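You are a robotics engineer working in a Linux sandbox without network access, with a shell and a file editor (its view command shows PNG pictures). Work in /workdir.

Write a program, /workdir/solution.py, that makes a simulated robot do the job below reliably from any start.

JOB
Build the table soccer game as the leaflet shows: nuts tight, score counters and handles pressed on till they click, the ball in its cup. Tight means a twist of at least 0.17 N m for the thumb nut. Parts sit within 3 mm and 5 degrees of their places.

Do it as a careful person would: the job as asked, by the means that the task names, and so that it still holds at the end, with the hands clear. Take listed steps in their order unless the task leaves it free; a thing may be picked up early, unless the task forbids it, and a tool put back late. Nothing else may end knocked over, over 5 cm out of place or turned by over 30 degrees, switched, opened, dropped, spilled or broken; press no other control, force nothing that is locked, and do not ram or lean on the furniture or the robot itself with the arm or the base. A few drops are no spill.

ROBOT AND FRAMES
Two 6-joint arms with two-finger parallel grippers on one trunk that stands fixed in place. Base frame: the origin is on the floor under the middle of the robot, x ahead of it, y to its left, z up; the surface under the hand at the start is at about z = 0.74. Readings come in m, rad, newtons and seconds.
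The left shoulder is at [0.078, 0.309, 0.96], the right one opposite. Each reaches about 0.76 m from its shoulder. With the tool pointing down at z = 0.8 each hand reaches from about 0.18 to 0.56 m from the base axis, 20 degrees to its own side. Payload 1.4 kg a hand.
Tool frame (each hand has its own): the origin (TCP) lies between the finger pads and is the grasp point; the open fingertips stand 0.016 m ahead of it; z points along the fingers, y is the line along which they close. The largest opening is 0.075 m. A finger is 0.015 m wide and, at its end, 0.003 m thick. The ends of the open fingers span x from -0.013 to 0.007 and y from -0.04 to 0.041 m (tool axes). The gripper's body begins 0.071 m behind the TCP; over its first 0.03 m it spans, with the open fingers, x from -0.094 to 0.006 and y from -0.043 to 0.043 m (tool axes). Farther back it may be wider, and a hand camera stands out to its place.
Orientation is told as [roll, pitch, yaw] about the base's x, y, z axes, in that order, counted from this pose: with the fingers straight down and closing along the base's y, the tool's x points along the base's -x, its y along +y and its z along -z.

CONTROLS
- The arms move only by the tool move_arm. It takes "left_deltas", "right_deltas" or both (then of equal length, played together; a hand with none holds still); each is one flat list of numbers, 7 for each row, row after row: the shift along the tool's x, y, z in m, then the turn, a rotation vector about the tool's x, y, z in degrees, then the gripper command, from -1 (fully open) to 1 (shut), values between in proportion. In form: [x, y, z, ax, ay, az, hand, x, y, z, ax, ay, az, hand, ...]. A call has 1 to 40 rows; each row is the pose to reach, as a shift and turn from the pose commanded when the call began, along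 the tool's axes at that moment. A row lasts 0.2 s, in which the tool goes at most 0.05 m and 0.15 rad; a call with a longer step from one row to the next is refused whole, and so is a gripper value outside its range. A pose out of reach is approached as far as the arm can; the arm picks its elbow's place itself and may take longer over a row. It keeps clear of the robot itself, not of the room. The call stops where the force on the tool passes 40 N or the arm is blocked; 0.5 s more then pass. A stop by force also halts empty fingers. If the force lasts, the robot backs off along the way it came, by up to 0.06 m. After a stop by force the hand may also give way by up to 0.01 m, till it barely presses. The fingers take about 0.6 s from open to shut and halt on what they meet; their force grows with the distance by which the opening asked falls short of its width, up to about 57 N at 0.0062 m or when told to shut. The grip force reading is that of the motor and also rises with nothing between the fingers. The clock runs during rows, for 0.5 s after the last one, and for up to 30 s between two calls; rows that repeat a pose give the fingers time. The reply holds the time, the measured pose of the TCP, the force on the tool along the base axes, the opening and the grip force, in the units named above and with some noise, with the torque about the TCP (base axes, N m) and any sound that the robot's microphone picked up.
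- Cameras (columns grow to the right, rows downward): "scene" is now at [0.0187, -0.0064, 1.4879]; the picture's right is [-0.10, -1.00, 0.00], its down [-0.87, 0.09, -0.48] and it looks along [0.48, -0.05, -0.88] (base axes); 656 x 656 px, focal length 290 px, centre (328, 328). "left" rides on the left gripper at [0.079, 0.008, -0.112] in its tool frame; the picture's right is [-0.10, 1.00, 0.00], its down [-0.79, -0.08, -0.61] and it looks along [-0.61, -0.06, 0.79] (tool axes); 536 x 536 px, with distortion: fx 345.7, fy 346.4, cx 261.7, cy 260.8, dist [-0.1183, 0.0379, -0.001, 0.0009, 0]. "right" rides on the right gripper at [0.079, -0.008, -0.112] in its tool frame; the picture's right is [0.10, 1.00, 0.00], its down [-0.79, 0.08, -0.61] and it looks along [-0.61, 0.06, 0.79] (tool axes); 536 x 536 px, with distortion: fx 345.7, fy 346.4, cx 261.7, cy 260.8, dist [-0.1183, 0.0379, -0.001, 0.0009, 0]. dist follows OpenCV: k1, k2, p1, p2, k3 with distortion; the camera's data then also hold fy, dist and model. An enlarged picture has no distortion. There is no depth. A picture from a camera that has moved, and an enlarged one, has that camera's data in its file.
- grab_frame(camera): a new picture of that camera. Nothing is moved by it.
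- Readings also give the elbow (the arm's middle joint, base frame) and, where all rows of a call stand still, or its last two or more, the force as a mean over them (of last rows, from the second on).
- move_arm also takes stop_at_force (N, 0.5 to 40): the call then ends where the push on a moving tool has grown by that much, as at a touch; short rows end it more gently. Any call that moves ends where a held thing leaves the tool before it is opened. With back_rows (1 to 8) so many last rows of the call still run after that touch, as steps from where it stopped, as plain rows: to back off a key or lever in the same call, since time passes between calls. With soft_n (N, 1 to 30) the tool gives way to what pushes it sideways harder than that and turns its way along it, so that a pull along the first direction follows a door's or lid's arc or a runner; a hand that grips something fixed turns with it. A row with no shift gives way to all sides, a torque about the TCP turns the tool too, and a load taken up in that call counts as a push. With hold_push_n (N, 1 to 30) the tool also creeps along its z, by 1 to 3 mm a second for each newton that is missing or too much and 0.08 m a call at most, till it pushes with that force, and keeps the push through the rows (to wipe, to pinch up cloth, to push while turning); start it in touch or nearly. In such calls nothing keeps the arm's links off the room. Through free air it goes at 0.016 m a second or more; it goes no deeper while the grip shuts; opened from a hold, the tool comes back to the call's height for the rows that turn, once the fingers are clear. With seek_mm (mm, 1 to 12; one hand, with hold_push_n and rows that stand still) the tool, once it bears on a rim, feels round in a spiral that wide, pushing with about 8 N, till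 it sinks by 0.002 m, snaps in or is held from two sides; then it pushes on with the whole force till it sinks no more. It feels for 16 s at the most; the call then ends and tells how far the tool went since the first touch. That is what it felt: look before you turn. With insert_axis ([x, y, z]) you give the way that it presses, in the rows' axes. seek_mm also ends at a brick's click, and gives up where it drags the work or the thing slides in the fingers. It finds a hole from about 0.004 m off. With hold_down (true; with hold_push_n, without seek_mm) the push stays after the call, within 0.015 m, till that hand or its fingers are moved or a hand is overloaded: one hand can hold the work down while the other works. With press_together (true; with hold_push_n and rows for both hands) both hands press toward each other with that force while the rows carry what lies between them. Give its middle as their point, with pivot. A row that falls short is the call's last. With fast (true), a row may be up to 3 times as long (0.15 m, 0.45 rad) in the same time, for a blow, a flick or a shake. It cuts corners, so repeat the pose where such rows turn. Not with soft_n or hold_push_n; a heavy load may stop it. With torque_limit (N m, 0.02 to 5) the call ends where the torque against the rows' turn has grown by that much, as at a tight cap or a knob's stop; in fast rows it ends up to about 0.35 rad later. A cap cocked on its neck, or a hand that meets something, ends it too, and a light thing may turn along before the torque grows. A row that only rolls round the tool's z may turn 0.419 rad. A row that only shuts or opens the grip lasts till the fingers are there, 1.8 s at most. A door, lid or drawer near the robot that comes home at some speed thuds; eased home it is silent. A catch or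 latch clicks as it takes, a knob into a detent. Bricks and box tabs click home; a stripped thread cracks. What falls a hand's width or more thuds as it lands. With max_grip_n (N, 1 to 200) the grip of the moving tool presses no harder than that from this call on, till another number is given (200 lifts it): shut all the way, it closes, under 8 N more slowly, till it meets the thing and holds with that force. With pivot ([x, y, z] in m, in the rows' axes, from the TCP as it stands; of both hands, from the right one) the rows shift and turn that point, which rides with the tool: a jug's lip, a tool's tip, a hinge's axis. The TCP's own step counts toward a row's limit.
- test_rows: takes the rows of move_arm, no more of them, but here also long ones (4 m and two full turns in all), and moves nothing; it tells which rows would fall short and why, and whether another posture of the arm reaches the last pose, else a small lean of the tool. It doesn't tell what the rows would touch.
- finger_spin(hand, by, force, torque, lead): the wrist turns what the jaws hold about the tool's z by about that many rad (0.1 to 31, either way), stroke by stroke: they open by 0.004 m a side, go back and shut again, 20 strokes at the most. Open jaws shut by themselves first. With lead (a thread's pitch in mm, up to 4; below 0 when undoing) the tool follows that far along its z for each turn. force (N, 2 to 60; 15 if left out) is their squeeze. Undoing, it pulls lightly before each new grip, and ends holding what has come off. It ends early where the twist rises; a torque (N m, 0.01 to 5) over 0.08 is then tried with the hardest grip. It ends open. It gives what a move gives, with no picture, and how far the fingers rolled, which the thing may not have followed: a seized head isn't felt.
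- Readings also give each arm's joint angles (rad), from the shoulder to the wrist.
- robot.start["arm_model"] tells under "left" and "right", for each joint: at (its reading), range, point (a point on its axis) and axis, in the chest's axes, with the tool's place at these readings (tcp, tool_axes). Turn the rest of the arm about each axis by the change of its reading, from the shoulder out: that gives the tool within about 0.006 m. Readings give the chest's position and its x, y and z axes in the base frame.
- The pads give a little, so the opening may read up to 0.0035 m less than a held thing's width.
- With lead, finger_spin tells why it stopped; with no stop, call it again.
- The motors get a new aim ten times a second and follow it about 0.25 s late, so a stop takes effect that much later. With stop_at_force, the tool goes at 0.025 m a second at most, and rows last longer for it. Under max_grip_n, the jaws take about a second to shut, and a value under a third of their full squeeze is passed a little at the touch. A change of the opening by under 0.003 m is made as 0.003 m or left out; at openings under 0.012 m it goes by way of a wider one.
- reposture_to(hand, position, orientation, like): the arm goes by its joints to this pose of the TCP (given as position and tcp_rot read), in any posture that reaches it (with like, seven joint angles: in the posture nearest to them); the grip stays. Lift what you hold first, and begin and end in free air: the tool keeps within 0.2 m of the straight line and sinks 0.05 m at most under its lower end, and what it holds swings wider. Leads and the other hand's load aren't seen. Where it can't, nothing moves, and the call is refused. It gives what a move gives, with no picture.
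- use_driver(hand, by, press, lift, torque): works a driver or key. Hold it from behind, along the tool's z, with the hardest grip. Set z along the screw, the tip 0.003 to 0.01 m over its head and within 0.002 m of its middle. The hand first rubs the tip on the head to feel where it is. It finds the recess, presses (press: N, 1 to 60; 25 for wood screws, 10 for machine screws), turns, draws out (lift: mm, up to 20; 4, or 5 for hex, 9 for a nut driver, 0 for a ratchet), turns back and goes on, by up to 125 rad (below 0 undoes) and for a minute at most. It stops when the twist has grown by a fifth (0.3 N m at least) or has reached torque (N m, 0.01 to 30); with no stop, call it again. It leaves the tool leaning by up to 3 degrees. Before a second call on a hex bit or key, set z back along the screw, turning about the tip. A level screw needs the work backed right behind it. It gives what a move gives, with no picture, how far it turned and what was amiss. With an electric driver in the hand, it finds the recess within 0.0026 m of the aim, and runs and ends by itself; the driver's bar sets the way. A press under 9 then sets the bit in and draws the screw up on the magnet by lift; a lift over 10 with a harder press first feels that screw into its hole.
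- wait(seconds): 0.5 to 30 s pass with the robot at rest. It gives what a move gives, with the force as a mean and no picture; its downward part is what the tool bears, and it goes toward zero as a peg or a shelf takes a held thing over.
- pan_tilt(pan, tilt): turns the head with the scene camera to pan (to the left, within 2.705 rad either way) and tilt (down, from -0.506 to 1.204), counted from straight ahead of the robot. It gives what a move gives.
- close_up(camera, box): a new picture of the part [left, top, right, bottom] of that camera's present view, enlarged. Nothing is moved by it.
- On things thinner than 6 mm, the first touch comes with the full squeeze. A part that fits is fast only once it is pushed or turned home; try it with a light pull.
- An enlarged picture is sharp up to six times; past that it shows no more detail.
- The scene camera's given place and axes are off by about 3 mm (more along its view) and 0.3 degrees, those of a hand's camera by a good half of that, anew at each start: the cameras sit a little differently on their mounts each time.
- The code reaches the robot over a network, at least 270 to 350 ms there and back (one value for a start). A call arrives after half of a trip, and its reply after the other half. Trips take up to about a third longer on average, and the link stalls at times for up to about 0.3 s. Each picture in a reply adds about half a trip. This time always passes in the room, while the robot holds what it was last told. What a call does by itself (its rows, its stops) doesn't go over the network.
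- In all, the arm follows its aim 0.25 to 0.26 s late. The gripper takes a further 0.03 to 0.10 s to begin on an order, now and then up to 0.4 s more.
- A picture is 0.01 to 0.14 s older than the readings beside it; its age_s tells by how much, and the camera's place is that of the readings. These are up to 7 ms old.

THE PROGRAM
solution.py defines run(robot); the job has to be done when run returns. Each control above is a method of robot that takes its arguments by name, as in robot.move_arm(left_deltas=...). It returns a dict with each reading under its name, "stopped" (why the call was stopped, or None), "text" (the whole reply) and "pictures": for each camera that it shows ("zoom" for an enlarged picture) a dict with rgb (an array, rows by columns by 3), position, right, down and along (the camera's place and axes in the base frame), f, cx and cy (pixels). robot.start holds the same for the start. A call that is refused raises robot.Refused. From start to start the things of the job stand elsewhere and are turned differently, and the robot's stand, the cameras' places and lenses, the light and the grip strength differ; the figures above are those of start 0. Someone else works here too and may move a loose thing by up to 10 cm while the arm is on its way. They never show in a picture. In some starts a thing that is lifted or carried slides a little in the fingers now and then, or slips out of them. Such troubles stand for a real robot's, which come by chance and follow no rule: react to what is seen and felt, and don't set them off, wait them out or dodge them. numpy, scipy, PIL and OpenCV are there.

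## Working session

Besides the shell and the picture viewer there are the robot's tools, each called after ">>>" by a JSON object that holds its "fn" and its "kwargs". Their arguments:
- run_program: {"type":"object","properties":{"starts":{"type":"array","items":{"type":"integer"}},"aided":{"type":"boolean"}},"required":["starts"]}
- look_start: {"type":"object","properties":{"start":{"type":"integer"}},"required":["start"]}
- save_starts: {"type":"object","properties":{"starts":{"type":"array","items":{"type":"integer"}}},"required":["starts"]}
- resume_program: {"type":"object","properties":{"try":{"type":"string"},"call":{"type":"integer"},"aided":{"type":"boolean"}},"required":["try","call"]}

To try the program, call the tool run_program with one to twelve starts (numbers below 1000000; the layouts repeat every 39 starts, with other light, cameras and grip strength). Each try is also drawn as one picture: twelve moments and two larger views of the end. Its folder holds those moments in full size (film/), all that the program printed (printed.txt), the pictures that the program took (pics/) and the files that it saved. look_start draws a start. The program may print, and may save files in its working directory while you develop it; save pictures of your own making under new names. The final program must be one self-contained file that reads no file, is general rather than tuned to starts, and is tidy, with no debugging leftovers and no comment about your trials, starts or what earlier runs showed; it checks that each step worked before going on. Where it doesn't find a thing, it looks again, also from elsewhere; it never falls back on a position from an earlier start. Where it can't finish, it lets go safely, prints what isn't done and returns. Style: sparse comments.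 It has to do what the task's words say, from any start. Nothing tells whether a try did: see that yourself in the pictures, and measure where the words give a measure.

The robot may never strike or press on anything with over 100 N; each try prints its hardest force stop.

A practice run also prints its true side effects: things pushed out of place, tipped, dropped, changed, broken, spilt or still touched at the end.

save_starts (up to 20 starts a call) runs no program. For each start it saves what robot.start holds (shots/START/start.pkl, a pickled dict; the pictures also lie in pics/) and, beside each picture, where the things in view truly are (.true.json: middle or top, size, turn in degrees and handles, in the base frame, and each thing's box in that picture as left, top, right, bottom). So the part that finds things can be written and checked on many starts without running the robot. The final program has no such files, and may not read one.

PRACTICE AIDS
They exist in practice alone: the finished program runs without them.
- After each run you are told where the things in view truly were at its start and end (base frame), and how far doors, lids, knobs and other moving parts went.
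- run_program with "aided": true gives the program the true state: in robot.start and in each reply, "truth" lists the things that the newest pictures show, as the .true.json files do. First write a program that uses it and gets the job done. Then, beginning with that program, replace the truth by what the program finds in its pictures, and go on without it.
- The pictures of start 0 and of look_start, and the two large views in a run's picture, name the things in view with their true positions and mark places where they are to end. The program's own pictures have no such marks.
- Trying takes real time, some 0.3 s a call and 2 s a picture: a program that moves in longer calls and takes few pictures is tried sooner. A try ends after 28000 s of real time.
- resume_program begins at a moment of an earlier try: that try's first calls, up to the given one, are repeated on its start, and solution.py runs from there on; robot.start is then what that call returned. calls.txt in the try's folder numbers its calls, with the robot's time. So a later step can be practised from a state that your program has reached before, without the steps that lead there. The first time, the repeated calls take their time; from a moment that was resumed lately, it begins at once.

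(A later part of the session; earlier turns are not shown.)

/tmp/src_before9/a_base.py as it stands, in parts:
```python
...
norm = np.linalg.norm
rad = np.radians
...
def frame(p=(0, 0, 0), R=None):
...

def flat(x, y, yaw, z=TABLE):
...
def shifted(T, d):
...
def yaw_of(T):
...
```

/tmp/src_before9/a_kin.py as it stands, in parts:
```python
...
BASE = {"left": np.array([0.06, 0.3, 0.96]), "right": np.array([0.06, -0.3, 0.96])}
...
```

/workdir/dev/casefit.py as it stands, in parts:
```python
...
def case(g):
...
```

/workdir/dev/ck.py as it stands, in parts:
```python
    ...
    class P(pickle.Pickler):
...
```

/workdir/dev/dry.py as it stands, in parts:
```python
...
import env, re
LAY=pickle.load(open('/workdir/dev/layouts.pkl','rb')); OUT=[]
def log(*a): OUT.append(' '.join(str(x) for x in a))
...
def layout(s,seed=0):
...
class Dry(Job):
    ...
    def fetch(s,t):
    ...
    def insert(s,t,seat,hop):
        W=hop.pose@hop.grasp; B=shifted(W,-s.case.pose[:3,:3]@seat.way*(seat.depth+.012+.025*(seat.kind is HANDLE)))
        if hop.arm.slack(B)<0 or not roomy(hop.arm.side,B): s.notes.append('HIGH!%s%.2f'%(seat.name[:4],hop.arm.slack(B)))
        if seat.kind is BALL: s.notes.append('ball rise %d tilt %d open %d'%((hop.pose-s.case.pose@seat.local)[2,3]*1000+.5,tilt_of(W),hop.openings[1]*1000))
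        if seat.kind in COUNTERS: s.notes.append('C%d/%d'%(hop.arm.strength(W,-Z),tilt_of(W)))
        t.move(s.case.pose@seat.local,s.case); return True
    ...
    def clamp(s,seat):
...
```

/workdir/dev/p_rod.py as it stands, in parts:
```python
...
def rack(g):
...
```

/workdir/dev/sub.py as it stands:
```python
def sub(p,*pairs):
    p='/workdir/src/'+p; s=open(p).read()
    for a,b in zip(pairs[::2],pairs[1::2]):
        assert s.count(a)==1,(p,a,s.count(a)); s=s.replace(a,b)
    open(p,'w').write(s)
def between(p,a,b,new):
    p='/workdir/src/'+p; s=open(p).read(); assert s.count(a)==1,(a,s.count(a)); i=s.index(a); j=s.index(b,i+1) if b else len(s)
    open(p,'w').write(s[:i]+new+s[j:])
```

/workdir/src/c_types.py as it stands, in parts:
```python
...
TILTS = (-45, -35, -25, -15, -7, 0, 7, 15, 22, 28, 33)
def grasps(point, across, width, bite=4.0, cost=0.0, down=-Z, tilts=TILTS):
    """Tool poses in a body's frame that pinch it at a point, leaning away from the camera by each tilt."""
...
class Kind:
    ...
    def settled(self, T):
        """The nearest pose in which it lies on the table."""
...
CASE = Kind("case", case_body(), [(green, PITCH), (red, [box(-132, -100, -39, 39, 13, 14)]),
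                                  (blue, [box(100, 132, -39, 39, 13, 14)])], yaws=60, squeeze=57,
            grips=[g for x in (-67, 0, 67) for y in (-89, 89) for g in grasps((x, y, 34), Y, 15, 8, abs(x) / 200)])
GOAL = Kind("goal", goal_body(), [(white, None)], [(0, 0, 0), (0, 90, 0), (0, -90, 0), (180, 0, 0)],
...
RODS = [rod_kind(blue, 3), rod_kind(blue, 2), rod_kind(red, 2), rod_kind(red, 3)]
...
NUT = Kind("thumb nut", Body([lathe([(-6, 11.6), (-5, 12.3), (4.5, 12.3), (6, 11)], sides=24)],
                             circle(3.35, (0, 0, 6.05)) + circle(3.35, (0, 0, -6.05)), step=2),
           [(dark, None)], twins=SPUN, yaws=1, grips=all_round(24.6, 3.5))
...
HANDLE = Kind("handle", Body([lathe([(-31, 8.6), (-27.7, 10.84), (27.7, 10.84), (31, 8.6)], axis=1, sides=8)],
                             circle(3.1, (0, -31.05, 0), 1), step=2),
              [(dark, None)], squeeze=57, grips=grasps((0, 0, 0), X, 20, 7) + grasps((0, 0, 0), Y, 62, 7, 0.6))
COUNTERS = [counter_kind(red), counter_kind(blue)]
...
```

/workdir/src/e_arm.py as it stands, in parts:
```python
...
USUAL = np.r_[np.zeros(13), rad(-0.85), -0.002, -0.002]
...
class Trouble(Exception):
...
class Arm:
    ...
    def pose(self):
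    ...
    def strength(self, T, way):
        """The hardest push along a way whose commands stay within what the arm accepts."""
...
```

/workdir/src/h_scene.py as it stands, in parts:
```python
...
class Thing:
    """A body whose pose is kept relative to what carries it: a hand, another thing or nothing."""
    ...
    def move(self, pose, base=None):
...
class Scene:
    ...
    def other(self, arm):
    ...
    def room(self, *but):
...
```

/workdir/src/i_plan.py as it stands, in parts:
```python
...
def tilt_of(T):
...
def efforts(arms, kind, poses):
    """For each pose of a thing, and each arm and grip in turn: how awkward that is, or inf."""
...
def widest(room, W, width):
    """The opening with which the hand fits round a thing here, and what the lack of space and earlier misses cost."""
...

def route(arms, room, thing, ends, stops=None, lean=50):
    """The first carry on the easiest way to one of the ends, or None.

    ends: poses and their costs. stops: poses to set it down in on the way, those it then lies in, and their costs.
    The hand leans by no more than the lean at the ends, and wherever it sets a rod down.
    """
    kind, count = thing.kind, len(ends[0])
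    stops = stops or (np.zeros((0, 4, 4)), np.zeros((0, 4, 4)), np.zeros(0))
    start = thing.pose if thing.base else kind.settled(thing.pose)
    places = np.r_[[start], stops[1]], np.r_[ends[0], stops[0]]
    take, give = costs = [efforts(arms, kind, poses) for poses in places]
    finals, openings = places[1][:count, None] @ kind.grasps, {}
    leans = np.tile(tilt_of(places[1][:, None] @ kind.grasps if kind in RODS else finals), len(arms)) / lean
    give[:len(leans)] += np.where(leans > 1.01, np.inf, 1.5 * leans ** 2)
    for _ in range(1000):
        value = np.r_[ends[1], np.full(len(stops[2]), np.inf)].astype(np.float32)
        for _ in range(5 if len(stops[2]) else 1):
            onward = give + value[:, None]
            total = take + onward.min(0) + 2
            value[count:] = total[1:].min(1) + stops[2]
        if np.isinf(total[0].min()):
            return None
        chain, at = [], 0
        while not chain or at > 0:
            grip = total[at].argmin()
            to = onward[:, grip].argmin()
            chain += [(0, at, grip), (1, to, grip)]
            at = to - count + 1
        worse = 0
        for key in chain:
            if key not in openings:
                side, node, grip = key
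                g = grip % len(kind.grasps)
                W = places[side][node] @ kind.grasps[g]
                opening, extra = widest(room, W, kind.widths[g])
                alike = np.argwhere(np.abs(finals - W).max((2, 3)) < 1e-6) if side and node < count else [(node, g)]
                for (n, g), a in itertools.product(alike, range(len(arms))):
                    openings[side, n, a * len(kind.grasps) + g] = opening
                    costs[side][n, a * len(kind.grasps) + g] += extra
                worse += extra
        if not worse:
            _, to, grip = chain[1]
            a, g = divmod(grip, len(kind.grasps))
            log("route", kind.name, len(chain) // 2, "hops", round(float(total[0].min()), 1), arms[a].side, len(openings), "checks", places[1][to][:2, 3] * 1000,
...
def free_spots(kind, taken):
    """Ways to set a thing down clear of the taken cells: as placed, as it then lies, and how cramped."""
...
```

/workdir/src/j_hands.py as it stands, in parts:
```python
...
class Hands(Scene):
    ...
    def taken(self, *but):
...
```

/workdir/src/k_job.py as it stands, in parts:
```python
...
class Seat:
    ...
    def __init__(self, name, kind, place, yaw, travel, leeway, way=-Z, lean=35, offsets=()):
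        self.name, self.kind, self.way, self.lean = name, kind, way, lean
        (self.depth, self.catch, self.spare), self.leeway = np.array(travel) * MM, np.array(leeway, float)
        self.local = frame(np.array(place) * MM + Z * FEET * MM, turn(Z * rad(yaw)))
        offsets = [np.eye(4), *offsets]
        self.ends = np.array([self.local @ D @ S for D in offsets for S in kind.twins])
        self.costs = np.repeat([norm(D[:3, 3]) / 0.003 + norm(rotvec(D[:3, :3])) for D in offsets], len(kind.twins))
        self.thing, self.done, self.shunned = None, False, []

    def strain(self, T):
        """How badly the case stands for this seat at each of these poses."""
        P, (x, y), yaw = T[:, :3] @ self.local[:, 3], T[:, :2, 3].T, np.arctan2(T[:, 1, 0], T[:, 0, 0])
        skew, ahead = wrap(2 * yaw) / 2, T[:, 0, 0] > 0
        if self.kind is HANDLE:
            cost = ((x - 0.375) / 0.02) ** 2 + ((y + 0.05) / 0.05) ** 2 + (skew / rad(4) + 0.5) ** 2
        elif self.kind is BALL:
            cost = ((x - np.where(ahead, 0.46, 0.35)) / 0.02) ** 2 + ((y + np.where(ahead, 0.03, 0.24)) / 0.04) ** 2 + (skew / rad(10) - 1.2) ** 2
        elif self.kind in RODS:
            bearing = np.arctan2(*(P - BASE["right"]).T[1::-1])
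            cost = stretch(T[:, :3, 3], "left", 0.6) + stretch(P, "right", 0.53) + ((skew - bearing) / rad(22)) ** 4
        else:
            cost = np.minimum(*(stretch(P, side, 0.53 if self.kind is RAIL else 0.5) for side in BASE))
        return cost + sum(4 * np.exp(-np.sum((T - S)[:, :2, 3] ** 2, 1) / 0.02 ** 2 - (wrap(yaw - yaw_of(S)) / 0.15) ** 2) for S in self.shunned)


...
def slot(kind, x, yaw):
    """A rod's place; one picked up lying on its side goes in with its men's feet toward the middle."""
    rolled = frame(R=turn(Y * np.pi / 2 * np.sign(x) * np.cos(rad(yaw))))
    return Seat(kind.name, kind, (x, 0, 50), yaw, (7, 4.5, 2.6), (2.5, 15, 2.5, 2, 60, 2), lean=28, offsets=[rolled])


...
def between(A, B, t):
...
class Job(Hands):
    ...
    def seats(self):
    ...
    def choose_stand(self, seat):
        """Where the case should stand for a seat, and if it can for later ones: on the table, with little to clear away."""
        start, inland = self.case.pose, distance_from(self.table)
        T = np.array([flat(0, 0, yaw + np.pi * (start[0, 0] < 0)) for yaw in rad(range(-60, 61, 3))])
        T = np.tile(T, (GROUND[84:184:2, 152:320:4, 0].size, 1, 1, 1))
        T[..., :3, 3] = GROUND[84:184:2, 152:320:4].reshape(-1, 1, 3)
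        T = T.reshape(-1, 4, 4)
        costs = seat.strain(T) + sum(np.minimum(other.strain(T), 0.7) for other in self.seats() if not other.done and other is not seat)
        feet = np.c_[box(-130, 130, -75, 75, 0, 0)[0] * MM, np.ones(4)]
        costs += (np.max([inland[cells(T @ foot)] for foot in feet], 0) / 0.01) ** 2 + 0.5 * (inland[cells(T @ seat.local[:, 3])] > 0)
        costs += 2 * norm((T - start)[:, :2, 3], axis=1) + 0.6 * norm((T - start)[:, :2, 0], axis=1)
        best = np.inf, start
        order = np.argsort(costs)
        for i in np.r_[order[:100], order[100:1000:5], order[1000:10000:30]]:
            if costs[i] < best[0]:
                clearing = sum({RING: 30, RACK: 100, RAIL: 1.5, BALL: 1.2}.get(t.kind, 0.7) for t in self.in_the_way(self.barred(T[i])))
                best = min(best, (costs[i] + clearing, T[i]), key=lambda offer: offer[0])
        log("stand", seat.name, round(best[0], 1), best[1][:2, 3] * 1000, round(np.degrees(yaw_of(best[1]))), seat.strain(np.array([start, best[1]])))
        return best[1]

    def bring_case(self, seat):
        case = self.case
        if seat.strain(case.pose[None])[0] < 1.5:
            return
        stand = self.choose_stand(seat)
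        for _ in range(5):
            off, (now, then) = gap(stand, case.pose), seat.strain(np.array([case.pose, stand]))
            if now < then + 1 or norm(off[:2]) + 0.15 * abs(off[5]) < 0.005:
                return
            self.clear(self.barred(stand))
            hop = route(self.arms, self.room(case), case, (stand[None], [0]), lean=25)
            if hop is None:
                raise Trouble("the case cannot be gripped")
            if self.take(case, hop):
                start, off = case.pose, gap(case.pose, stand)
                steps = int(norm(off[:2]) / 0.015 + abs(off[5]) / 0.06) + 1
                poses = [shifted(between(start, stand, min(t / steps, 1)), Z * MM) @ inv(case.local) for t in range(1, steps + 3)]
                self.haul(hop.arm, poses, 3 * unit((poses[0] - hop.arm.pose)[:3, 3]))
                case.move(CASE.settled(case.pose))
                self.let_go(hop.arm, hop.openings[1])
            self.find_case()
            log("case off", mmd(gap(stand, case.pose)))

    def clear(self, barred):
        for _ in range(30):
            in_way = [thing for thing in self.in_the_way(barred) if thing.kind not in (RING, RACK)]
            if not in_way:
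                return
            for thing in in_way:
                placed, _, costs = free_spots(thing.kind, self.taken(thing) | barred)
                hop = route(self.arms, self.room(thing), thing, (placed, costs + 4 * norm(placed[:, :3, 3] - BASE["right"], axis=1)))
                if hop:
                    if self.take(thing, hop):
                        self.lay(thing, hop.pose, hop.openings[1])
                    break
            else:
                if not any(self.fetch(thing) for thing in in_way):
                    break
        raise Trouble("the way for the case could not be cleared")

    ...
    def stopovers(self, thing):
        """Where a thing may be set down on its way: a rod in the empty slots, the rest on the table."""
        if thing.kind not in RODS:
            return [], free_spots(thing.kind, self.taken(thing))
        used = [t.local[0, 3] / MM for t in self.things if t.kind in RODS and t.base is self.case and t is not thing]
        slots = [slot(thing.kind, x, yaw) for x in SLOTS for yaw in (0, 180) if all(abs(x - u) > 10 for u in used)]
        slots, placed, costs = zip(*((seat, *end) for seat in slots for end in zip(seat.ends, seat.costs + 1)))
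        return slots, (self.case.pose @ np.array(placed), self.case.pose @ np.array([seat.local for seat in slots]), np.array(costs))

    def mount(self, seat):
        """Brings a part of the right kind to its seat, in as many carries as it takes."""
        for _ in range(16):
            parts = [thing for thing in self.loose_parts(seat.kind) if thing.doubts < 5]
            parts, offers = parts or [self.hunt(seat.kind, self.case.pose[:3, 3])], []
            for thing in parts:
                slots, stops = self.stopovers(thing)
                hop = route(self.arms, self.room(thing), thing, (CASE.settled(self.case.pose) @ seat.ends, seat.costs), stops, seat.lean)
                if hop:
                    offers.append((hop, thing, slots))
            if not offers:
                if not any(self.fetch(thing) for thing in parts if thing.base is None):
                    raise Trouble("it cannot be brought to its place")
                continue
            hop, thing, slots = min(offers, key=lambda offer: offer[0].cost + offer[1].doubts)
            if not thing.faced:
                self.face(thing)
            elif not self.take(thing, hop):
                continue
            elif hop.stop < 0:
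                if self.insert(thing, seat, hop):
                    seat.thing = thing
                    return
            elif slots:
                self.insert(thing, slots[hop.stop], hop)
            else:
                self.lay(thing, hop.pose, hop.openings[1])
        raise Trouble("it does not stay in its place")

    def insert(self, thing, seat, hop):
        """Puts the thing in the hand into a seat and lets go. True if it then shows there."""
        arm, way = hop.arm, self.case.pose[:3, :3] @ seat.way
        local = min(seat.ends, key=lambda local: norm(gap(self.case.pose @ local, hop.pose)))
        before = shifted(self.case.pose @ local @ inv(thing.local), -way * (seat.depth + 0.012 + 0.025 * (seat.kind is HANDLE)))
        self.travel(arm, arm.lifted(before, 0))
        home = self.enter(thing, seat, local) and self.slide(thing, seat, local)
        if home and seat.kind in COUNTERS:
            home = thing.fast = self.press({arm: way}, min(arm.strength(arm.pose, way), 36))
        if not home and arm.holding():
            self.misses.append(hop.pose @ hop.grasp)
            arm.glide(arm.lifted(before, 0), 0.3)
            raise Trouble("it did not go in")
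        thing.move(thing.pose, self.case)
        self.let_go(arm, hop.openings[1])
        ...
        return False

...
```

```bash
cd /workdir; cat > /tmp/e3.py <<'EOF'
import sys; sys.path.insert(0,'/workdir/dev')
from sub import *
sub('c_types.py',
'''            grips=[g for x in (-67, 0, 67) for y in (-89, 89) for g in grasps((x, y, 34), Y, 15, 8, abs(x) / 200)])''',
'''            grips=[g for x, y, z in itertools.product((-67, 0, 67), (-89, 89), (34, 52))
                   for g in grasps((x, y, z), Y, 15, 8, abs(x) / 200 + (z - 34) / 30, tilts=TILTS[2:-2])])''')
sub('i_plan.py',
'''def route(arms, room, thing, ends, stops=None, lean=50):''','''def route(arms, room, thing, ends, stops=None, lean=50, approach=None):''',
'''    The hand leans by no more than the lean at the ends, and wherever it sets a rod down.
''','''    The hand leans by no more than the lean at the ends, and wherever it sets a rod down. The approach is the
    shift from an end to where the hand comes from.
''',
'''    give[:len(leans)] +=''','''    if approach is not None:
        give[:count] = np.maximum(give[:count], efforts(arms, kind, frame(approach) @ ends[0]))
    give[:len(leans)] +=''')
sub('k_job.py',
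'''seat.costs), stops, seat.lean)''','''seat.costs), stops, seat.lean, approach)''',
'''                slots, stops = self.stopovers(thing)
''','''                (slots, stops), approach = self.stopovers(thing), self.case.pose[:3, :3] @ seat.way * -(seat.depth + 0.006)
''',
'''rad(range(-60, 61, 3))''','''rad(range(-30, 43, 3))''')
EOF
python3 /tmp/e3.py; cat > dev/t5.py <<'EOF'
from dry import *
S=layout(0); S.heights*=0
for arm in S.arms: arm.errors=USUAL
def virtual(T,upto):
    S.case.move(T); S.things=[S.case]
    for seat in S.seats():
        if seat is upto: break
        L=seat.local
        if seat.kind is NUT: L=shifted(L,-Z*.006)
        if seat.kind is HANDLE: L=seat.rod.local@frame(Y*.1575)
        seat.thing=Thing(seat.kind,T@L,S.case); S.things.append(seat.thing)
if __name__=='__main__':
  k=int(sys.argv[1]); seat=S.steps[6][k]; print(seat.name)
  for a in (-10,0,10):
    for y in (-.15,-.1,-.05,0,.05):
        row=[]
        for x in np.arange(.25,.53,.03):
            T=flat(x,y,rad(a)); T=T@frame(-X*seat.local[0,3]); virtual(T,seat); seat.thing=Thing(HANDLE,T@seat.local,S.case); S.things.append(seat.thing); S.notes=[]
            try: S.clamp(seat); r=S.notes[0][1:]
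            except Trouble: r='  -  '
            S.things.remove(seat.thing); ends=T@seat.ends
            c=np.maximum(efforts(S.arms,HANDLE,ends),efforts(S.arms,HANDLE,frame(T[:3,:3]@seat.way*-.03)@ends)); c[np.tile(tilt_of(ends[:,None]@HANDLE.grasps)>10,2)]=np.inf
            c[:,np.tile(HANDLE.widths>.03,2)]=np.inf
            row.append('%s(%3.1f)'%(r,c.min()))
        print('%3d %5.2f'%(a,y),*row,flush=True)
EOF
cd dev; export OMP_NUM_THREADS=1; (timeout 550 python3 t5.py 1 > /tmp/d0.txt 2>&1 &  timeout 550 python3 t5.py 2 > /tmp/d1.txt 2>&1; wait); echo "x= .25 .28 .31 .34 .37 .40 .43 .46 .49 .52"; cat /tmp/d0.txt /tmp/d1.txt
```

```text
x= .25 .28 .31 .34 .37 .40 .43 .46 .49 .52
handle of the red attack rod
-10 -0.15   -  (0.0) 33/40(0.0) 40/40(0.0) 40/40(0.0) 40/40(0.1) 40/37(0.1) 39/33(0.3) 36/29(0.3) 33/26(inf) 30/24(inf)
-10 -0.10   -  (0.0) 34/40(0.0) 40/40(0.0) 40/40(0.0) 40/40(0.0) 40/37(0.0) 40/33(0.1) 38/30(0.1) 35/27(0.4) 32/24(inf)
-10 -0.05 31/40(0.0) 37/40(0.0) 40/40(0.0) 40/40(0.0) 40/40(0.0) 40/37(0.0) 40/33(0.0) 40/30(0.0) 37/27(0.2) 33/23(inf)
-10  0.00 30/40(0.0) 38/40(0.0) 40/40(0.0) 40/40(0.0) 40/40(0.0) 40/38(0.0) 40/34(0.0) 40/31(0.0) 38/26(0.1) 34/24(0.4)
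-10  0.05 27/40(0.0) 38/40(0.0) 40/40(0.0) 40/40(0.0) 40/40(0.0) 40/37(0.0) 40/31(0.0) 40/29(0.0) 37/27(0.0) 34/25(0.2)
  0 -0.15 31/40(0.0) 40/40(0.0) 40/40(0.0) 40/40(0.0) 40/40(0.0) 38/40(0.1) 35/40(0.1) 31/40(0.5) 29/35(inf) 26/31(inf)
  0 -0.10 33/40(0.0) 40/40(0.0) 40/40(0.0) 40/40(0.0) 40/40(0.0) 40/40(0.0) 37/40(0.1) 34/40(0.1) 31/35(0.4) 27/31(0.4)
  0 -0.05 35/40(0.0) 40/40(0.0) 40/40(0.0) 40/40(0.0) 40/40(0.0) 40/40(0.0) 38/40(0.0) 34/38(0.0) 31/34(0.1) 28/31(0.1)
  0  0.00 36/40(0.0) 40/40(0.0) 40/40(0.0) 40/40(0.0) 40/40(0.0) 40/40(0.0) 39/40(0.0) 35/37(0.0) 32/34(0.0) 28/30(0.1)
  0  0.05 37/36(0.0) 40/40(0.0) 40/40(0.0) 40/40(0.0) 40/40(0.0) 40/40(0.0) 40/40(0.0) 35/37(0.0) 32/33(0.0) 28/30(0.0)
 10 -0.15 33/28(inf) 35/29(0.0) 36/40(0.0) 36/40(0.0) 36/40(0.0) 35/40(0.1) 32/40(0.1) 26/40(0.2) 25/40(0.4) 23/40(0.5)
 10 -0.10 40/32(inf) 39/34(0.0) 40/38(0.0) 40/40(0.0) 37/40(0.0) 35/40(0.0) 32/40(0.0) 30/40(0.1) 26/40(0.2) 23/40(0.6)
 10 -0.05 40/34(inf) 40/40(0.0) 40/39(0.0) 40/40(0.0) 38/40(0.0) 35/40(0.0) 32/40(0.0) 29/40(0.0) 27/40(0.1) 23/40(0.2)
 10  0.00 40/33(inf) 40/38(0.0) 40/40(0.0) 40/40(0.0) 39/40(0.0) 35/40(0.0) 32/40(0.0) 29/40(0.0) 27/40(0.0) 24/39(0.1)
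 10  0.05 40/30(inf) 40/33(0.0) 40/40(0.0) 40/40(0.0) 39/40(0.0) 35/40(0.0) 32/40(0.0) 29/40(0.0) 26/40(0.0) 24/37(0.0)
handle of the blue attack rod
-10 -0.15 34/24(inf) 39/25(0.0) 38/30(0.0) 36/40(0.0) 33/40(0.0) 30/40(0.0) 28/40(0.0) 25/40(0.0) 23/38(0.0) 21/34(0.0)
-10 -0.10 36/27(inf) 40/28(0.0) 40/40(0.0) 40/40(0.0) 36/40(0.0) 32/40(0.0) 29/40(0.0) 27/40(0.0) 24/39(0.0) 22/35(0.0)
-10 -0.05 37/30(inf) 40/33(0.0) 40/40(0.0) 40/40(0.0) 37/40(0.0) 33/40(0.0) 30/40(0.0) 27/40(0.0) 25/40(0.0) 23/37(0.0)
-10  0.00 36/33(inf) 37/38(0.0) 40/40(0.0) 40/40(0.0) 36/40(0.0) 33/40(0.0) 30/40(0.0) 28/40(0.0) 25/40(0.0) 23/39(0.1)
-10  0.05 40/34(inf) 40/40(0.0) 40/39(0.0) 37/40(0.0) 35/40(0.0) 33/40(0.0) 30/40(0.0) 28/40(0.0) 26/40(0.1) 23/40(0.2)
  0 -0.15 26/26(0.0) 28/28(0.0) 37/33(0.0) 37/32(0.0) 36/34(0.0) 35/35(0.0) 33/35(0.0) 30/33(0.0) 28/31(0.0) 25/28(0.0)
  0 -0.10 29/30(0.0) 31/36(0.0) 40/40(0.0) 40/40(0.0) 40/40(0.0) 39/40(0.0) 35/40(0.0) 32/37(0.0) 29/30(0.0) 26/28(0.0)
  0 -0.05 32/36(0.0) 34/40(0.0) 40/40(0.0) 40/40(0.0) 40/40(0.0) 40/40(0.0) 37/40(0.0) 33/37(0.0) 30/33(0.0) 27/30(0.0)
  0  0.00 34/40(0.0) 35/40(0.0) 40/40(0.0) 40/40(0.0) 40/40(0.0) 40/40(0.0) 36/40(0.0) 32/37(0.0) 29/34(0.0) 26/30(0.1)
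  0  0.05 33/40(0.0) 34/40(0.0) 40/40(0.0) 40/40(0.0) 40/40(0.0) 37/40(0.0) 34/40(0.0) 31/38(0.0) 29/34(0.1) 26/31(0.1)
 10 -0.15 19/25(0.0) 24/25(0.0) 25/26(0.0) 26/27(0.0) 27/29(0.0) 28/28(0.0) 28/29(0.0) 28/27(0.0) 27/23(0.0) 26/20(0.1)
 10 -0.10 20/32(0.0) 26/30(0.0) 28/32(0.0) 31/34(0.0) 32/33(0.0) 32/34(0.0) 31/33(0.0) 30/31(0.0) 29/27(0.0) 27/23(0.1)
 10 -0.05 23/40(0.0) 28/40(0.0) 32/40(0.0) 38/40(0.0) 39/40(0.0) 39/37(0.0) 37/31(0.0) 35/29(0.0) 32/27(0.0) 30/25(0.2)
 10  0.00 26/40(0.0) 30/40(0.0) 35/40(0.0) 40/40(0.0) 40/40(0.0) 40/38(0.0) 40/34(0.0) 38/31(0.0) 35/26(0.1) 31/24(0.4)
 10  0.05 31/40(0.0) 30/40(0.0) 35/40(0.0) 40/40(0.0) 40/40(0.0) 40/37(0.0) 40/33(0.0) 39/30(0.0) 35/27(0.2) 31/23(inf)
```

```bash
cd /workdir; cat > /tmp/e4.py <<'EOF'
import sys; sys.path.insert(0,'/workdir/dev')
from sub import *
sub('k_job.py',
'''((x - 0.375) / 0.02) ** 2 + ((y + 0.05) / 0.05) ** 2 + (skew / rad(4) + 0.5) ** 2''','''((P[:, 0] - 0.375) / 0.115) ** 6 + ((y + 0.04) / 0.04) ** 2 + (skew / rad(3.5) + 0.2) ** 2''')
EOF
python3 /tmp/e4.py; cd dev; export OMP_NUM_THREADS=1; (timeout 570 python3 dry.py 0 2 4 6 8 10 12 14 16 18 20 22 24 26 > /tmp/d0.txt 2>&1 &  timeout 570 python3 dry.py 1 3 5 7 9 11 13 15 17 19 21 23 25 > /tmp/d1.txt 2>&1; wait); cat /tmp/d0.txt /tmp/d1.txt | cut -c1-420
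```

```text
0 FAILED the handle of the blue defense rod could not be fitted 36s {'carry': 30, 'haul': 4, 'tow': 0} HAUL(389,-229,0) HAUL(404,-170,11) N246 N228 N204 HAUL(404,-259,38) N240 C40/0 C22/0 HAUL(409,-40,0) H36/36 H40/40 HIGH!hand-0.18 H40/40 handle of the blue defense rod: the case cannot be gripped
2 ok 51s {'carry': 35, 'haul': 5, 'tow': 3} HAUL(374,-190,11) N234 N234 N210 HAUL(394,-190,-21) N234 tow:blue scor C27/0 tow:red score C40/0 HAUL(439,-40,0) H40/40 H40/40 H34/38 tow:handle HAUL(364,-40,0) H37/37 HAUL(459,-30,11) ball rise 0 tilt 0 open 38
4 FAILED the handle of the blue defense rod could not be fitted 41s {'carry': 28, 'haul': 3, 'tow': 1} HAUL(354,-170,26) N240 N234 N234 HAUL(389,-160,-29) N240 C29/0 C40/7 HAUL(414,-60,0) H40/40 H40/40 H36/39 tow:handle handle of the blue defense rod: the case cannot be gripped
6 FAILED the red attack rod could not be fitted 10s {'carry': 7, 'haul': 4, 'tow': 0} HAUL(389,-319,32) HAUL(359,-170,27) HAUL(374,-190,15) HAUL(344,-130,32) red attack rod: it cannot be brought to its place
8 FAILED the thumb nut could not be fitted 27s {'carry': 14, 'haul': 1, 'tow': 0} HAUL(369,-180,14) N228 N234 N210 thumb nut: the case cannot be gripped
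10 FAILED the thumb nut could not be fitted 27s {'carry': 15, 'haul': 3, 'tow': 1} HAUL(414,-190,-29) HAUL(419,-130,20) N246 N234 tow:handle HAUL(399,-180,-17) N240 thumb nut: the case cannot be gripped
12 ok 37s {'carry': 28, 'haul': 5, 'tow': 0} HAUL(354,-170,26) N234 N234 N234 HAUL(394,-170,-23) N240 C27/0 C40/0 HAUL(409,-40,0) H40/40 H40/40 H36/40 HAUL(334,-40,0) H39/40 HAUL(459,-29,11) ball rise 0 tilt 0 open 38
14 FAILED the handle of the blue defense rod could not be fitted 36s {'carry': 26, 'haul': 4, 'tow': 0} HAUL(379,-190,11) N234 N222 N234 HAUL(404,-50,0) N234 C0/0 HAUL(374,-170,0) C24/0 HAUL(404,-50,0) H37/40 H40/40 HIGH!hand-0.05 H39/40 handle of the blue defense rod: the case cannot be gripped
16 ok 36s {'carry': 29, 'haul': 5, 'tow': 0} HAUL(344,-140,32) N240 N234 N240 HAUL(409,-39,0) N234 C28/0 HAUL(324,-40,0) C26/0 H40/40 H40/37 H40/40 HAUL(414,-40,0) H38/40 HAUL(459,-30,11) ball rise 0 tilt 0 open 38
18 ok 266s {'carry': 31, 'haul': 7, 'tow': 64} HAUL(354,-170,26) N234 N234 N234 HAUL(394,-170,-23) N240 C26/7 C40/0 HAUL(329,-80,-2) tow:handle tow:handle tow:handle tow:handle tow:handle tow:handle tow:handle tow:handle tow:handle tow:handle tow:handle tow:handle tow:handle tow:handle tow:handle tow:handle tow:handle tow:handle tow:handle tow:handle tow:handle tow:handle tow:handle tow:handle tow:handle tow:handle t
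1 FAILED the ball could not be fitted 46s {'carry': 29, 'haul': 4, 'tow': 1} HAUL(339,-130,35) N240 N246 N228 HAUL(404,-39,0) N234 C28/0 HAUL(324,-40,0) tow:blue scor C25/7 H40/40 H40/40 H40/40 HAUL(404,-40,0) H40/40 ball: the case cannot be gripped
3 ok 37s {'carry': 29, 'haul': 4, 'tow': 2} HAUL(354,-170,26) tow:goal N240 N234 N234 HAUL(394,-170,-23) tow:thumb nut N234 C27/0 C40/0 HAUL(374,-40,0) H40/40 H40/40 H40/40 H34/35 HAUL(459,-30,12) ball rise 0 tilt 0 open 38
5 FAILED the thumb nut could not be fitted 36s {'carry': 17, 'haul': 1, 'tow': 0} HAUL(349,-160,29) N240 N234 N246 thumb nut: the case cannot be gripped
7 FAILED the blue score counter could not be fitted 25s {'carry': 18, 'haul': 2, 'tow': 2} tow:thumb nut HAUL(354,-170,26) N234 N234 N234 HAUL(429,-170,26) N234 tow:red score C40/0 blue score counter: the case cannot be gripped
9 ok 42s {'carry': 30, 'haul': 5, 'tow': 2} HAUL(359,-170,23) N234 N234 N234 HAUL(399,-160,-20) N234 C40/0 C26/0 HAUL(484,-49,0) H40/40 H37/37 tow:handle HAUL(334,-40,0) H40/40 tow:handle H40/39 HAUL(459,-29,11) ball rise 0 tilt 0 open 38
11 ok 41s {'carry': 33, 'haul': 5, 'tow': 0} HAUL(374,-180,20) N240 N234 N234 HAUL(399,-209,-18) N240 C40/0 C22/0 HAUL(469,-40,0) H40/40 H39/40 HAUL(359,-40,0) H40/40 H35/40 HAUL(459,-30,11) ball rise 0 tilt 0 open 38
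13 FAILED the thumb nut could not be fitted 23s {'carry': 15, 'haul': 1, 'tow': 0} HAUL(369,-190,14) N234 N234 N210 thumb nut: the case cannot be gripped
15 FAILED the blue score counter could not be fitted 20s {'carry': 22, 'haul': 3, 'tow': 0} HAUL(394,9,-138) HAUL(414,-89,-143) N240 N234 N234 HAUL(379,-39,179) N234 blue score counter: the case cannot be gripped
17 FAILED the thumb nut could not be fitted 26s {'carry': 15, 'haul': 1, 'tow': 0} HAUL(369,-190,14) N228 N234 N210 thumb nut: the case cannot be gripped
19 ok 44s {'carry': 31, 'haul': 5, 'tow': 2} HAUL(359,-180,23) N234 N234 N234 HAUL(394,-180,-26) N240 C27/0 C40/0 HAUL(444,-40,0) H40/40 H40/40 tow:handle H33/36 tow:handle HAUL(334,-40,0) H40/40 HAUL(459,-29,11) ball rise 0 tilt 0 open 38
21 FAILED the thumb nut could not be fitted 62s {'carry': 16, 'haul': 1, 'tow': 0} HAUL(369,-170,14) N234 N234 N210 thumb nut: the case cannot be gripped
23 FAILED the ball could not be fitted 58s {'carry': 31, 'haul': 4, 'tow': 1} HAUL(374,-180,11) N234 N234 N210 HAUL(409,-50,0) N234 tow:red score C34/0 HAUL(364,-150,0) C23/0 HAUL(394,-39,0) H38/40 H40/40 H40/40 H32/32 ball: the case cannot be gripped thumb nut: the case cannot be gripped
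25 FAILED the thumb nut could not be fitted 26s {'carry': 15, 'haul': 1, 'tow': 0} HAUL(369,-190,14) N240 N234 N210 thumb nut: the case cannot be gripped
```

```bash
cd /workdir; cat > /tmp/e5.py <<'EOF'
import sys; sys.path.insert(0,'/workdir/dev')
from sub import *
sub('i_plan.py',
'''def route(arms, room, thing, ends, stops=None, lean=50, approach=None):''','''def route(arms, room, thing, ends, stops=None, lean=50, approach=None, there=None):''',
'''    shift from an end to where the hand comes from.
''','''    shift from an end to where the hand comes from, and there is the room at the ends if it differs.
''',
'''widest(room, W, kind.widths[g])
                alike''','''widest(side and there or room, W, kind.widths[g])
                alike''')
sub('k_job.py',
'''            hop = route(self.arms, self.room(case), case, (stand[None], [0]), lean=25)
''','''            riders = [seat.thing for seat in self.seats()]
            hop = route(self.arms, self.room(case), case, (stand[None], [0]), lean=25, there=self.room(case, *riders))
''',
'''        self.thing, self.done, self.shunned = None, False, []
''','''        self.standoff = self.depth + (0.037 if kind is HANDLE else 0.01)
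        self.thing, self.done, self.shunned = None, False, []
''',
'''seat.way * -(seat.depth + 0.006)''','''seat.way * -seat.standoff''',
'''-way * (seat.depth + 0.012 + 0.025 * (seat.kind is HANDLE)))''','''-way * (seat.standoff + 0.002))''',
'''sum(np.minimum(other.strain(T), 0.7) for other''','''sum(np.minimum(other.strain(T) / 1.5, 1) ** 2 for other''',
'''                if not any(self.fetch(thing) for thing in parts if thing.base is None):
                    raise Trouble("it cannot be brought to its place")
''','''                if not any(thing.base is None and not self.removal(thing) and self.fetch(thing) for thing in parts):
                    seat.shunned.append(self.case.pose)
                    raise Trouble("it cannot be brought to its place")
''',
'''                placed, _, costs = free_spots(thing.kind, self.taken(thing) | barred)
                hop = route(self.arms, self.room(thing), thing, (placed, costs + 4 * norm(placed[:, :3, 3] - BASE["right"], axis=1)))
''','''                hop = self.removal(thing, barred)
''',
'''    def clear(self, barred):
''','''    def removal(self, thing, barred=False):
        """A carry that takes a thing to a free spot, if there is one."""
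        placed, _, costs = free_spots(thing.kind, self.taken(thing) | barred)
        return route(self.arms, self.room(thing), thing, (placed, costs + 4 * norm(placed[:, :3, 3] - BASE["right"], axis=1)))

    def clear(self, barred):
''')
EOF
python3 /tmp/e5.py; cd dev; sed -i 's/(seat.depth+.012+.025\*(seat.kind is HANDLE))/(seat.standoff+.002)/' dry.py; export OMP_NUM_THREADS=1; cat /tmp/dry6_0.txt | cut -c1-150 | head -20; cat > t6.py <<'EOF'
from t5 import *
seat=S.steps[5][0]
for a in (-25,0,25):
  for y in (-.3,-.2,-.1,0):
    row=[]
    for x in (.24,.25,.26,.27,.28,.3,.35,.4,.45,.5,.55):
        T=flat(x,y,rad(a))@frame(-X*seat.local[0,3]); virtual(T,seat); ends=T@seat.ends
        c=efforts(S.arms,seat.kind,ends); W=ends[:,None]@seat.kind.grasps; c[np.tile(tilt_of(W)>16,2)]=np.inf; G=len(seat.kind.grasps)
        o=[i for i in np.argsort(c.ravel())[:8] if np.isfinite(c.ravel()[i])]
        f=[S.arms[i%(2*G)//G].strength(W[i//(2*G),i%G],-Z) for i in o]
        row.append('%2d/%2d'%(f[0],max(f)) if f else '  -  ')
    print('%3d %5.2f'%(a,y),*row)
EOF
python3 t6.py
```

```text
route goal 1 hops 2.0 right 4 checks [ 354.7 -245. ] tilts 0.0 0.0
route goal 1 hops 2.0 right 4 checks [ 354.7 -245. ] tilts 0.0 0.0
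route goal 1 hops 2.0 right 4 checks [ 354.7 -245. ] tilts 0.0 0.0
route goal 1 hops 2.0 right 4 checks [ 354.7 -245. ] tilts 0.0 0.0
DONE goal
stand goal 7.9 [ 390. -320.] 33 [554172.97      0.01]
route case 1 hops 2.1 right 4 checks [ 390. -320.] tilts 0.0 0.0
case off [-0.04  0.03  0.    0.    0.   -0.  ]
route goal 1 hops 2.3 right 4 checks [ 519.36 -235.95] tilts 0.0 0.0
route goal 1 hops 2.3 right 4 checks [ 519.36 -235.95] tilts 0.0 0.0
DONE goal
stand red attack rod 8.2 [ 360. -170.] 27 [358725.17      0.01]
route handle 1 hops 3.6 right 14 checks [250. -15.] tilts 0.0 0.0
route thumb nut 1 hops 3.8 right 10 checks [ 370. -525.] tilts 0.0 0.0
route handle 1 hops 3.9 right 4 checks [ 250. -525.] tilts 7.0 7.0
route thumb nut 1 hops 3.9 right 6 checks [310.  30.] tilts 0.0 0.0
route case 1 hops 2.0 right 4 checks [ 360. -170.] tilts 0.0 0.0
case off [-0.05 -0.01  0.    0.    0.    0.  ]
TROUBLE it cannot be brought to its place
TROUBLE it cannot be brought to its place
-25 -0.30 28/40  0/40 34/40 40/40 40/40 40/40 40/40 40/40 36/36 30/30 20/25
-25 -0.20 40/40 20/40 40/40 40/40 40/40 40/40 40/40 40/40 36/36 28/29 22/24
-25 -0.10 40/40 28/40 40/40 40/40 40/40 40/40 40/40 38/38 32/32 25/25   -  
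-25  0.00 40/40 28/40 40/40 40/40  0/40 31/40 32/35 25/28 22/24   -     -  
  0 -0.30   -    0/ 0 20/20 28/34 34/40 40/40 40/40 39/40 32/33 27/28 23/24
  0 -0.20   -    0/20 20/40 40/40 40/40 40/40 40/40 40/40 33/33 25/27 21/23
  0 -0.10   -    0/20 28/40 40/40 40/40 40/40 40/40 36/36 30/30 20/25 17/18
  0  0.00   -    0/ 0 34/34 40/40 40/40 39/39 34/34 28/29 22/25   -     -  
 25 -0.30 28/40  0/40 34/40 40/40 40/40 40/40 40/40 40/40 36/36 30/30 20/25
 25 -0.20  0/28  0/40 20/40 34/40 40/40 40/40 40/40 38/38 30/32 25/27 21/23
 25 -0.10  0/30  0/27 20/26 34/37  0/40 28/39 39/39 31/33 27/28 24/24   -  
 25  0.00 40/40 28/40 40/40 40/40  0/40 31/40 32/35 25/28 22/24   -     -  
```

View /tmp/dry6_0.png

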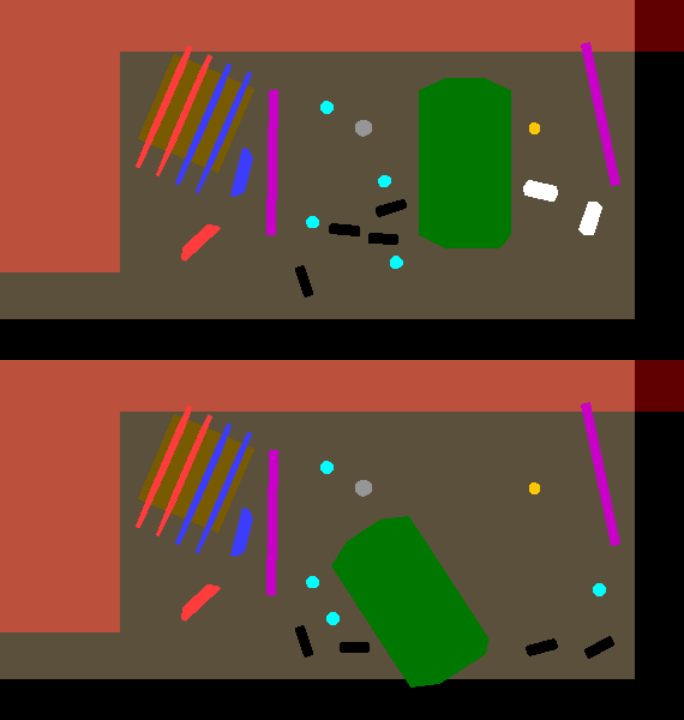

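```bash
cd /workdir/dev; export OMP_NUM_THREADS=1; cat > t7.py <<'EOF'
from dry import *
for s in range(27):
    S=layout(s); S.left.errors=USUAL+np.r_[0,0,rad(1.2),np.zeros(13)]; row=[]
    for t in S.things:
        if t.kind in RODS:
            c=efforts([S.left],t.kind,t.pose[None])[0]; W=t.pose@t.kind.grasps; ok=np.isfinite(c)
            row.append('%2d(%.1f)'%(tilt_of(W[ok]).min()+.1,c.min()) if ok.any() else ' none ')
    print(s,(S.rack.pose[:2,3]*1000).round(),round(np.degrees(yaw_of(S.rack.pose))-90),*row)
EOF
python3 t7.py
```

```text
0 [533. 355.] -4  0(0.2)  0(0.2)  0(0.3)  0(0.3)
1 [460. 452.] 16  0(0.1)  0(0.2)  0(0.2)  0(0.2)
2 [414. 420.] 11  0(0.1)  0(0.2)  0(0.2)  0(0.1)
3 [503. 479.] 3  0(0.2)  0(0.2)  0(0.3)  0(0.4)
4 [393. 417.] 10  0(0.1)  0(0.2)  0(0.2)  0(0.1)
5 [413. 433.] -7  0(0.1)  0(0.2)  0(0.2)  0(0.1)
6 [612. 315.] -24  7(0.6) 15(0.6) 25(0.8) 25(1.0)
7 [483. 401.] -6  0(0.1)  0(0.2)  0(0.2)  0(0.2)
8 [476. 415.] 18  0(0.2)  0(0.2)  0(0.2)  0(0.2)
9 [442. 414.] -11  0(0.1)  0(0.2)  0(0.2)  0(0.1)
10 [515. 358.] 1  0(0.2)  0(0.2)  0(0.2)  0(0.2)
11 [452. 432.] -3  0(0.1)  0(0.2)  0(0.2)  0(0.2)
12 [466. 473.] -5  0(0.1)  0(0.2)  0(0.2)  0(0.3)
13 [506. 408.] -5  0(0.2)  0(0.2)  0(0.2)  0(0.3)
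14 [494. 396.] 15  0(0.2)  0(0.2)  0(0.2)  0(0.2)
15 [612. 387.] -5  7(0.6) 15(0.7) 25(0.8) 25(0.9)
16 [481. 498.] 6  0(0.2)  0(0.2)  0(0.2)  0(0.3)
17 [515. 349.] 5  0(0.2)  0(0.2)  0(0.2)  0(0.2)
18 [569. 372.] -10  0(0.3)  7(0.4)  7(0.4)  7(0.6)
19 [357. 423.] 0  0(0.1)  0(0.2)  0(0.2)  0(0.1)
20 [475. 424.] 8  0(0.1)  0(0.2)  0(0.2)  0(0.2)
21 [515. 386.] -8  0(0.2)  0(0.2)  0(0.2)  0(0.3)
22 [368. 368.] -3  0(0.1)  0(0.2)  0(0.2)  0(0.1)
23 [479. 353.] -12  0(0.1)  0(0.2)  0(0.2)  0(0.2)
24 [503. 430.] -8  0(0.2)  0(0.2)  0(0.2)  0(0.3)
25 [474. 384.] 5  0(0.1)  0(0.2)  0(0.2)  0(0.2)
26 [467. 343.] -14  0(0.1)  0(0.2)  0(0.2)  0(0.2)
```

```bash
cd /workdir; cat > /tmp/e6.py <<'EOF'
import sys; sys.path.insert(0,'/workdir/dev')
from sub import *
between('i_plan.py','def route(','        if np.isinf(total[0].min())','''def route(arms, room, thing, ends, stops=None, there=None):
    """The first carry on the easiest way to one of the ends, or None.

    ends: poses and their costs. stops: poses to set it down in on the way, those it then lies in, and their costs.
    Costs are given for each pose, or for each pose and grip. there: the room at the ends, if it differs.
    """
    kind, count = thing.kind, len(ends[0])
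    stops = stops or (np.zeros((0, 4, 4)), np.zeros((0, 4, 4)), np.zeros(0))
    start = thing.pose if thing.base else kind.settled(thing.pose)
    places = np.r_[[start], stops[1]], np.r_[ends[0], stops[0]]
    take, give = costs = [efforts(arms, kind, poses) for poses in places]
    give.T[:, :count] += np.transpose(ends[1])
    give.T[:, count:] += np.transpose(stops[2])
    finals, openings = places[1][:count, None] @ kind.grasps, {}
    for _ in range(1000):
        value = np.r_[np.zeros(count), np.full(len(stops[2]), np.inf)].astype(np.float32)
        for _ in range(5 if len(stops[2]) else 1):
            onward = give + value[:, None]
            total = take + onward.min(0) + 2
            value[count:] = total[1:].min(1)
''')
sub('k_job.py',
'''(stand[None], [0]), lean=25, there=''','''(stand[None], [0]), there=''',
'''[None], [0]), lean=25)''','''[None], [0]))''',
'''lean=28, offsets''','''lean=46, offsets''',
'''    def strain(self, T):''','''    def fitting(self, arms, T):
        """The ends with the case at a pose, and what it costs to lean, come up to them and press with each grip."""
        ends, way = T @ self.ends, T[:3, :3] @ self.way
        W = np.tile(ends[:, None] @ self.kind.grasps, (1, len(arms), 1, 1))
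        costs = self.costs[:, None] + np.where(tilt_of(W) > self.lean, np.inf, (tilt_of(W) / 35) ** 2)
        costs += efforts(arms, self.kind, frame(-way * self.standoff) @ ends)
        for end, grip in np.argwhere(np.isfinite(costs) & (self.kind in COUNTERS)):
            costs[end, grip] += max(32 - arms[grip // len(self.kind.grasps)].strength(W[end, grip], way), 0) / 8
        return ends, costs

    def strain(self, T):''',
'''        slots, placed, costs = zip(*((seat, *end) for seat in slots for end in zip(seat.ends, seat.costs + 1)))
        return slots, (self.case.pose @ np.array(placed), self.case.pose @ np.array([seat.local for seat in slots]), np.array(costs))
''','''        slots, placed, costs = zip(*((seat, *end) for seat in slots for end in zip(*seat.fitting(self.arms, self.case.pose))))
        return slots, (np.array(placed), self.case.pose @ np.array([seat.local for seat in slots]), np.array(costs) + 1)
''',
'''                (slots, stops), approach = self.stopovers(thing), self.case.pose[:3, :3] @ seat.way * -seat.standoff
                hop = route(self.arms, self.room(thing), thing, (CASE.settled(self.case.pose) @ seat.ends, seat.costs), stops, seat.lean, approach)
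''','''                slots, stops = self.stopovers(thing)
                hop = route(self.arms, self.room(thing), thing, seat.fitting(self.arms, CASE.settled(self.case.pose)), stops)
''')
EOF
python3 /tmp/e6.py; cd dev; export OMP_NUM_THREADS=1; (timeout 570 python3 dry.py 0 2 4 6 8 10 12 14 16 18 20 22 24 26 > /tmp/d0.txt 2>&1 &  timeout 570 python3 dry.py 1 3 5 7 9 11 13 15 17 19 21 23 25 > /tmp/d1.txt 2>&1; wait); cat /tmp/d0.txt /tmp/d1.txt | sed "s/'carry': /c/; s/'haul': /h/; s/'tow': /t/; s/HAUL//g; s/H40.40/H/g; s/ball rise/br/" | cut -c1-330
```

```text
Traceback (most recent call last):
  File "/workdir/dev/dry.py", line 69, in <module>
    try: S.build(); r='ok'
         ~~~~~~~^^
  File "/workdir/src/k_job.py", line 93, in build
    self.work_through(step)
    ~~~~~~~~~~~~~~~~~^^^^^^
  File "/workdir/src/k_job.py", line 103, in work_through
    self.complete(min((seat for seat in step if not seat.done), key=urgency))
    ~~~~~~~~~~~~~^^^^^^^^^^^^^^^^^^^^^^^^^^^^^^^^^^^^^^^^^^^^^^^^^^^^^^^^^^^^
  File "/workdir/src/k_job.py", line 119, in complete
    self.centre(seat)
    ~~~~~~~~~~~^^^^^^
  File "/workdir/dev/dry.py", line 62, in centre
    if not route(s.arms,s.room(h),h,(shifted(h.pose,-rod.local[1,3]*s.case.pose[:3,1])[None],[0]),lean=25): s.notes.append('NOCENTRE')
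           ~~~~~^^^^^^^^^^^^^^^^^^^^^^^^^^^^^^^^^^^^^^^^^^^^^^^^^^^^^^^^^^^^^^^^^^^^^^^^^^^^^^^^^^^^^^^^^^
TypeError: route() got an unexpected keyword argument 'lean'
Traceback (most recent call last):
  File "/workdir/dev/dry.py", line 69, in <module>
    try: S.build(); r='ok'
         ~~~~~~~^^
  File "/workdir/src/k_job.py", line 93, in build
    self.work_through(step)
    ~~~~~~~~~~~~~~~~~^^^^^^
  File "/workdir/src/k_job.py", line 103, in work_through
    self.complete(min((seat for seat in step if not seat.done), key=urgency))
    ~~~~~~~~~~~~~^^^^^^^^^^^^^^^^^^^^^^^^^^^^^^^^^^^^^^^^^^^^^^^^^^^^^^^^^^^^
  File "/workdir/src/k_job.py", line 119, in complete
    self.centre(seat)
    ~~~~~~~~~~~^^^^^^
  File "/workdir/dev/dry.py", line 62, in centre
    if not route(s.arms,s.room(h),h,(shifted(h.pose,-rod.local[1,3]*s.case.pose[:3,1])[None],[0]),lean=25): s.notes.append('NOCENTRE')
           ~~~~~^^^^^^^^^^^^^^^^^^^^^^^^^^^^^^^^^^^^^^^^^^^^^^^^^^^^^^^^^^^^^^^^^^^^^^^^^^^^^^^^^^^^^^^^^^
TypeError: route() got an unexpected keyword argument 'lean'
```

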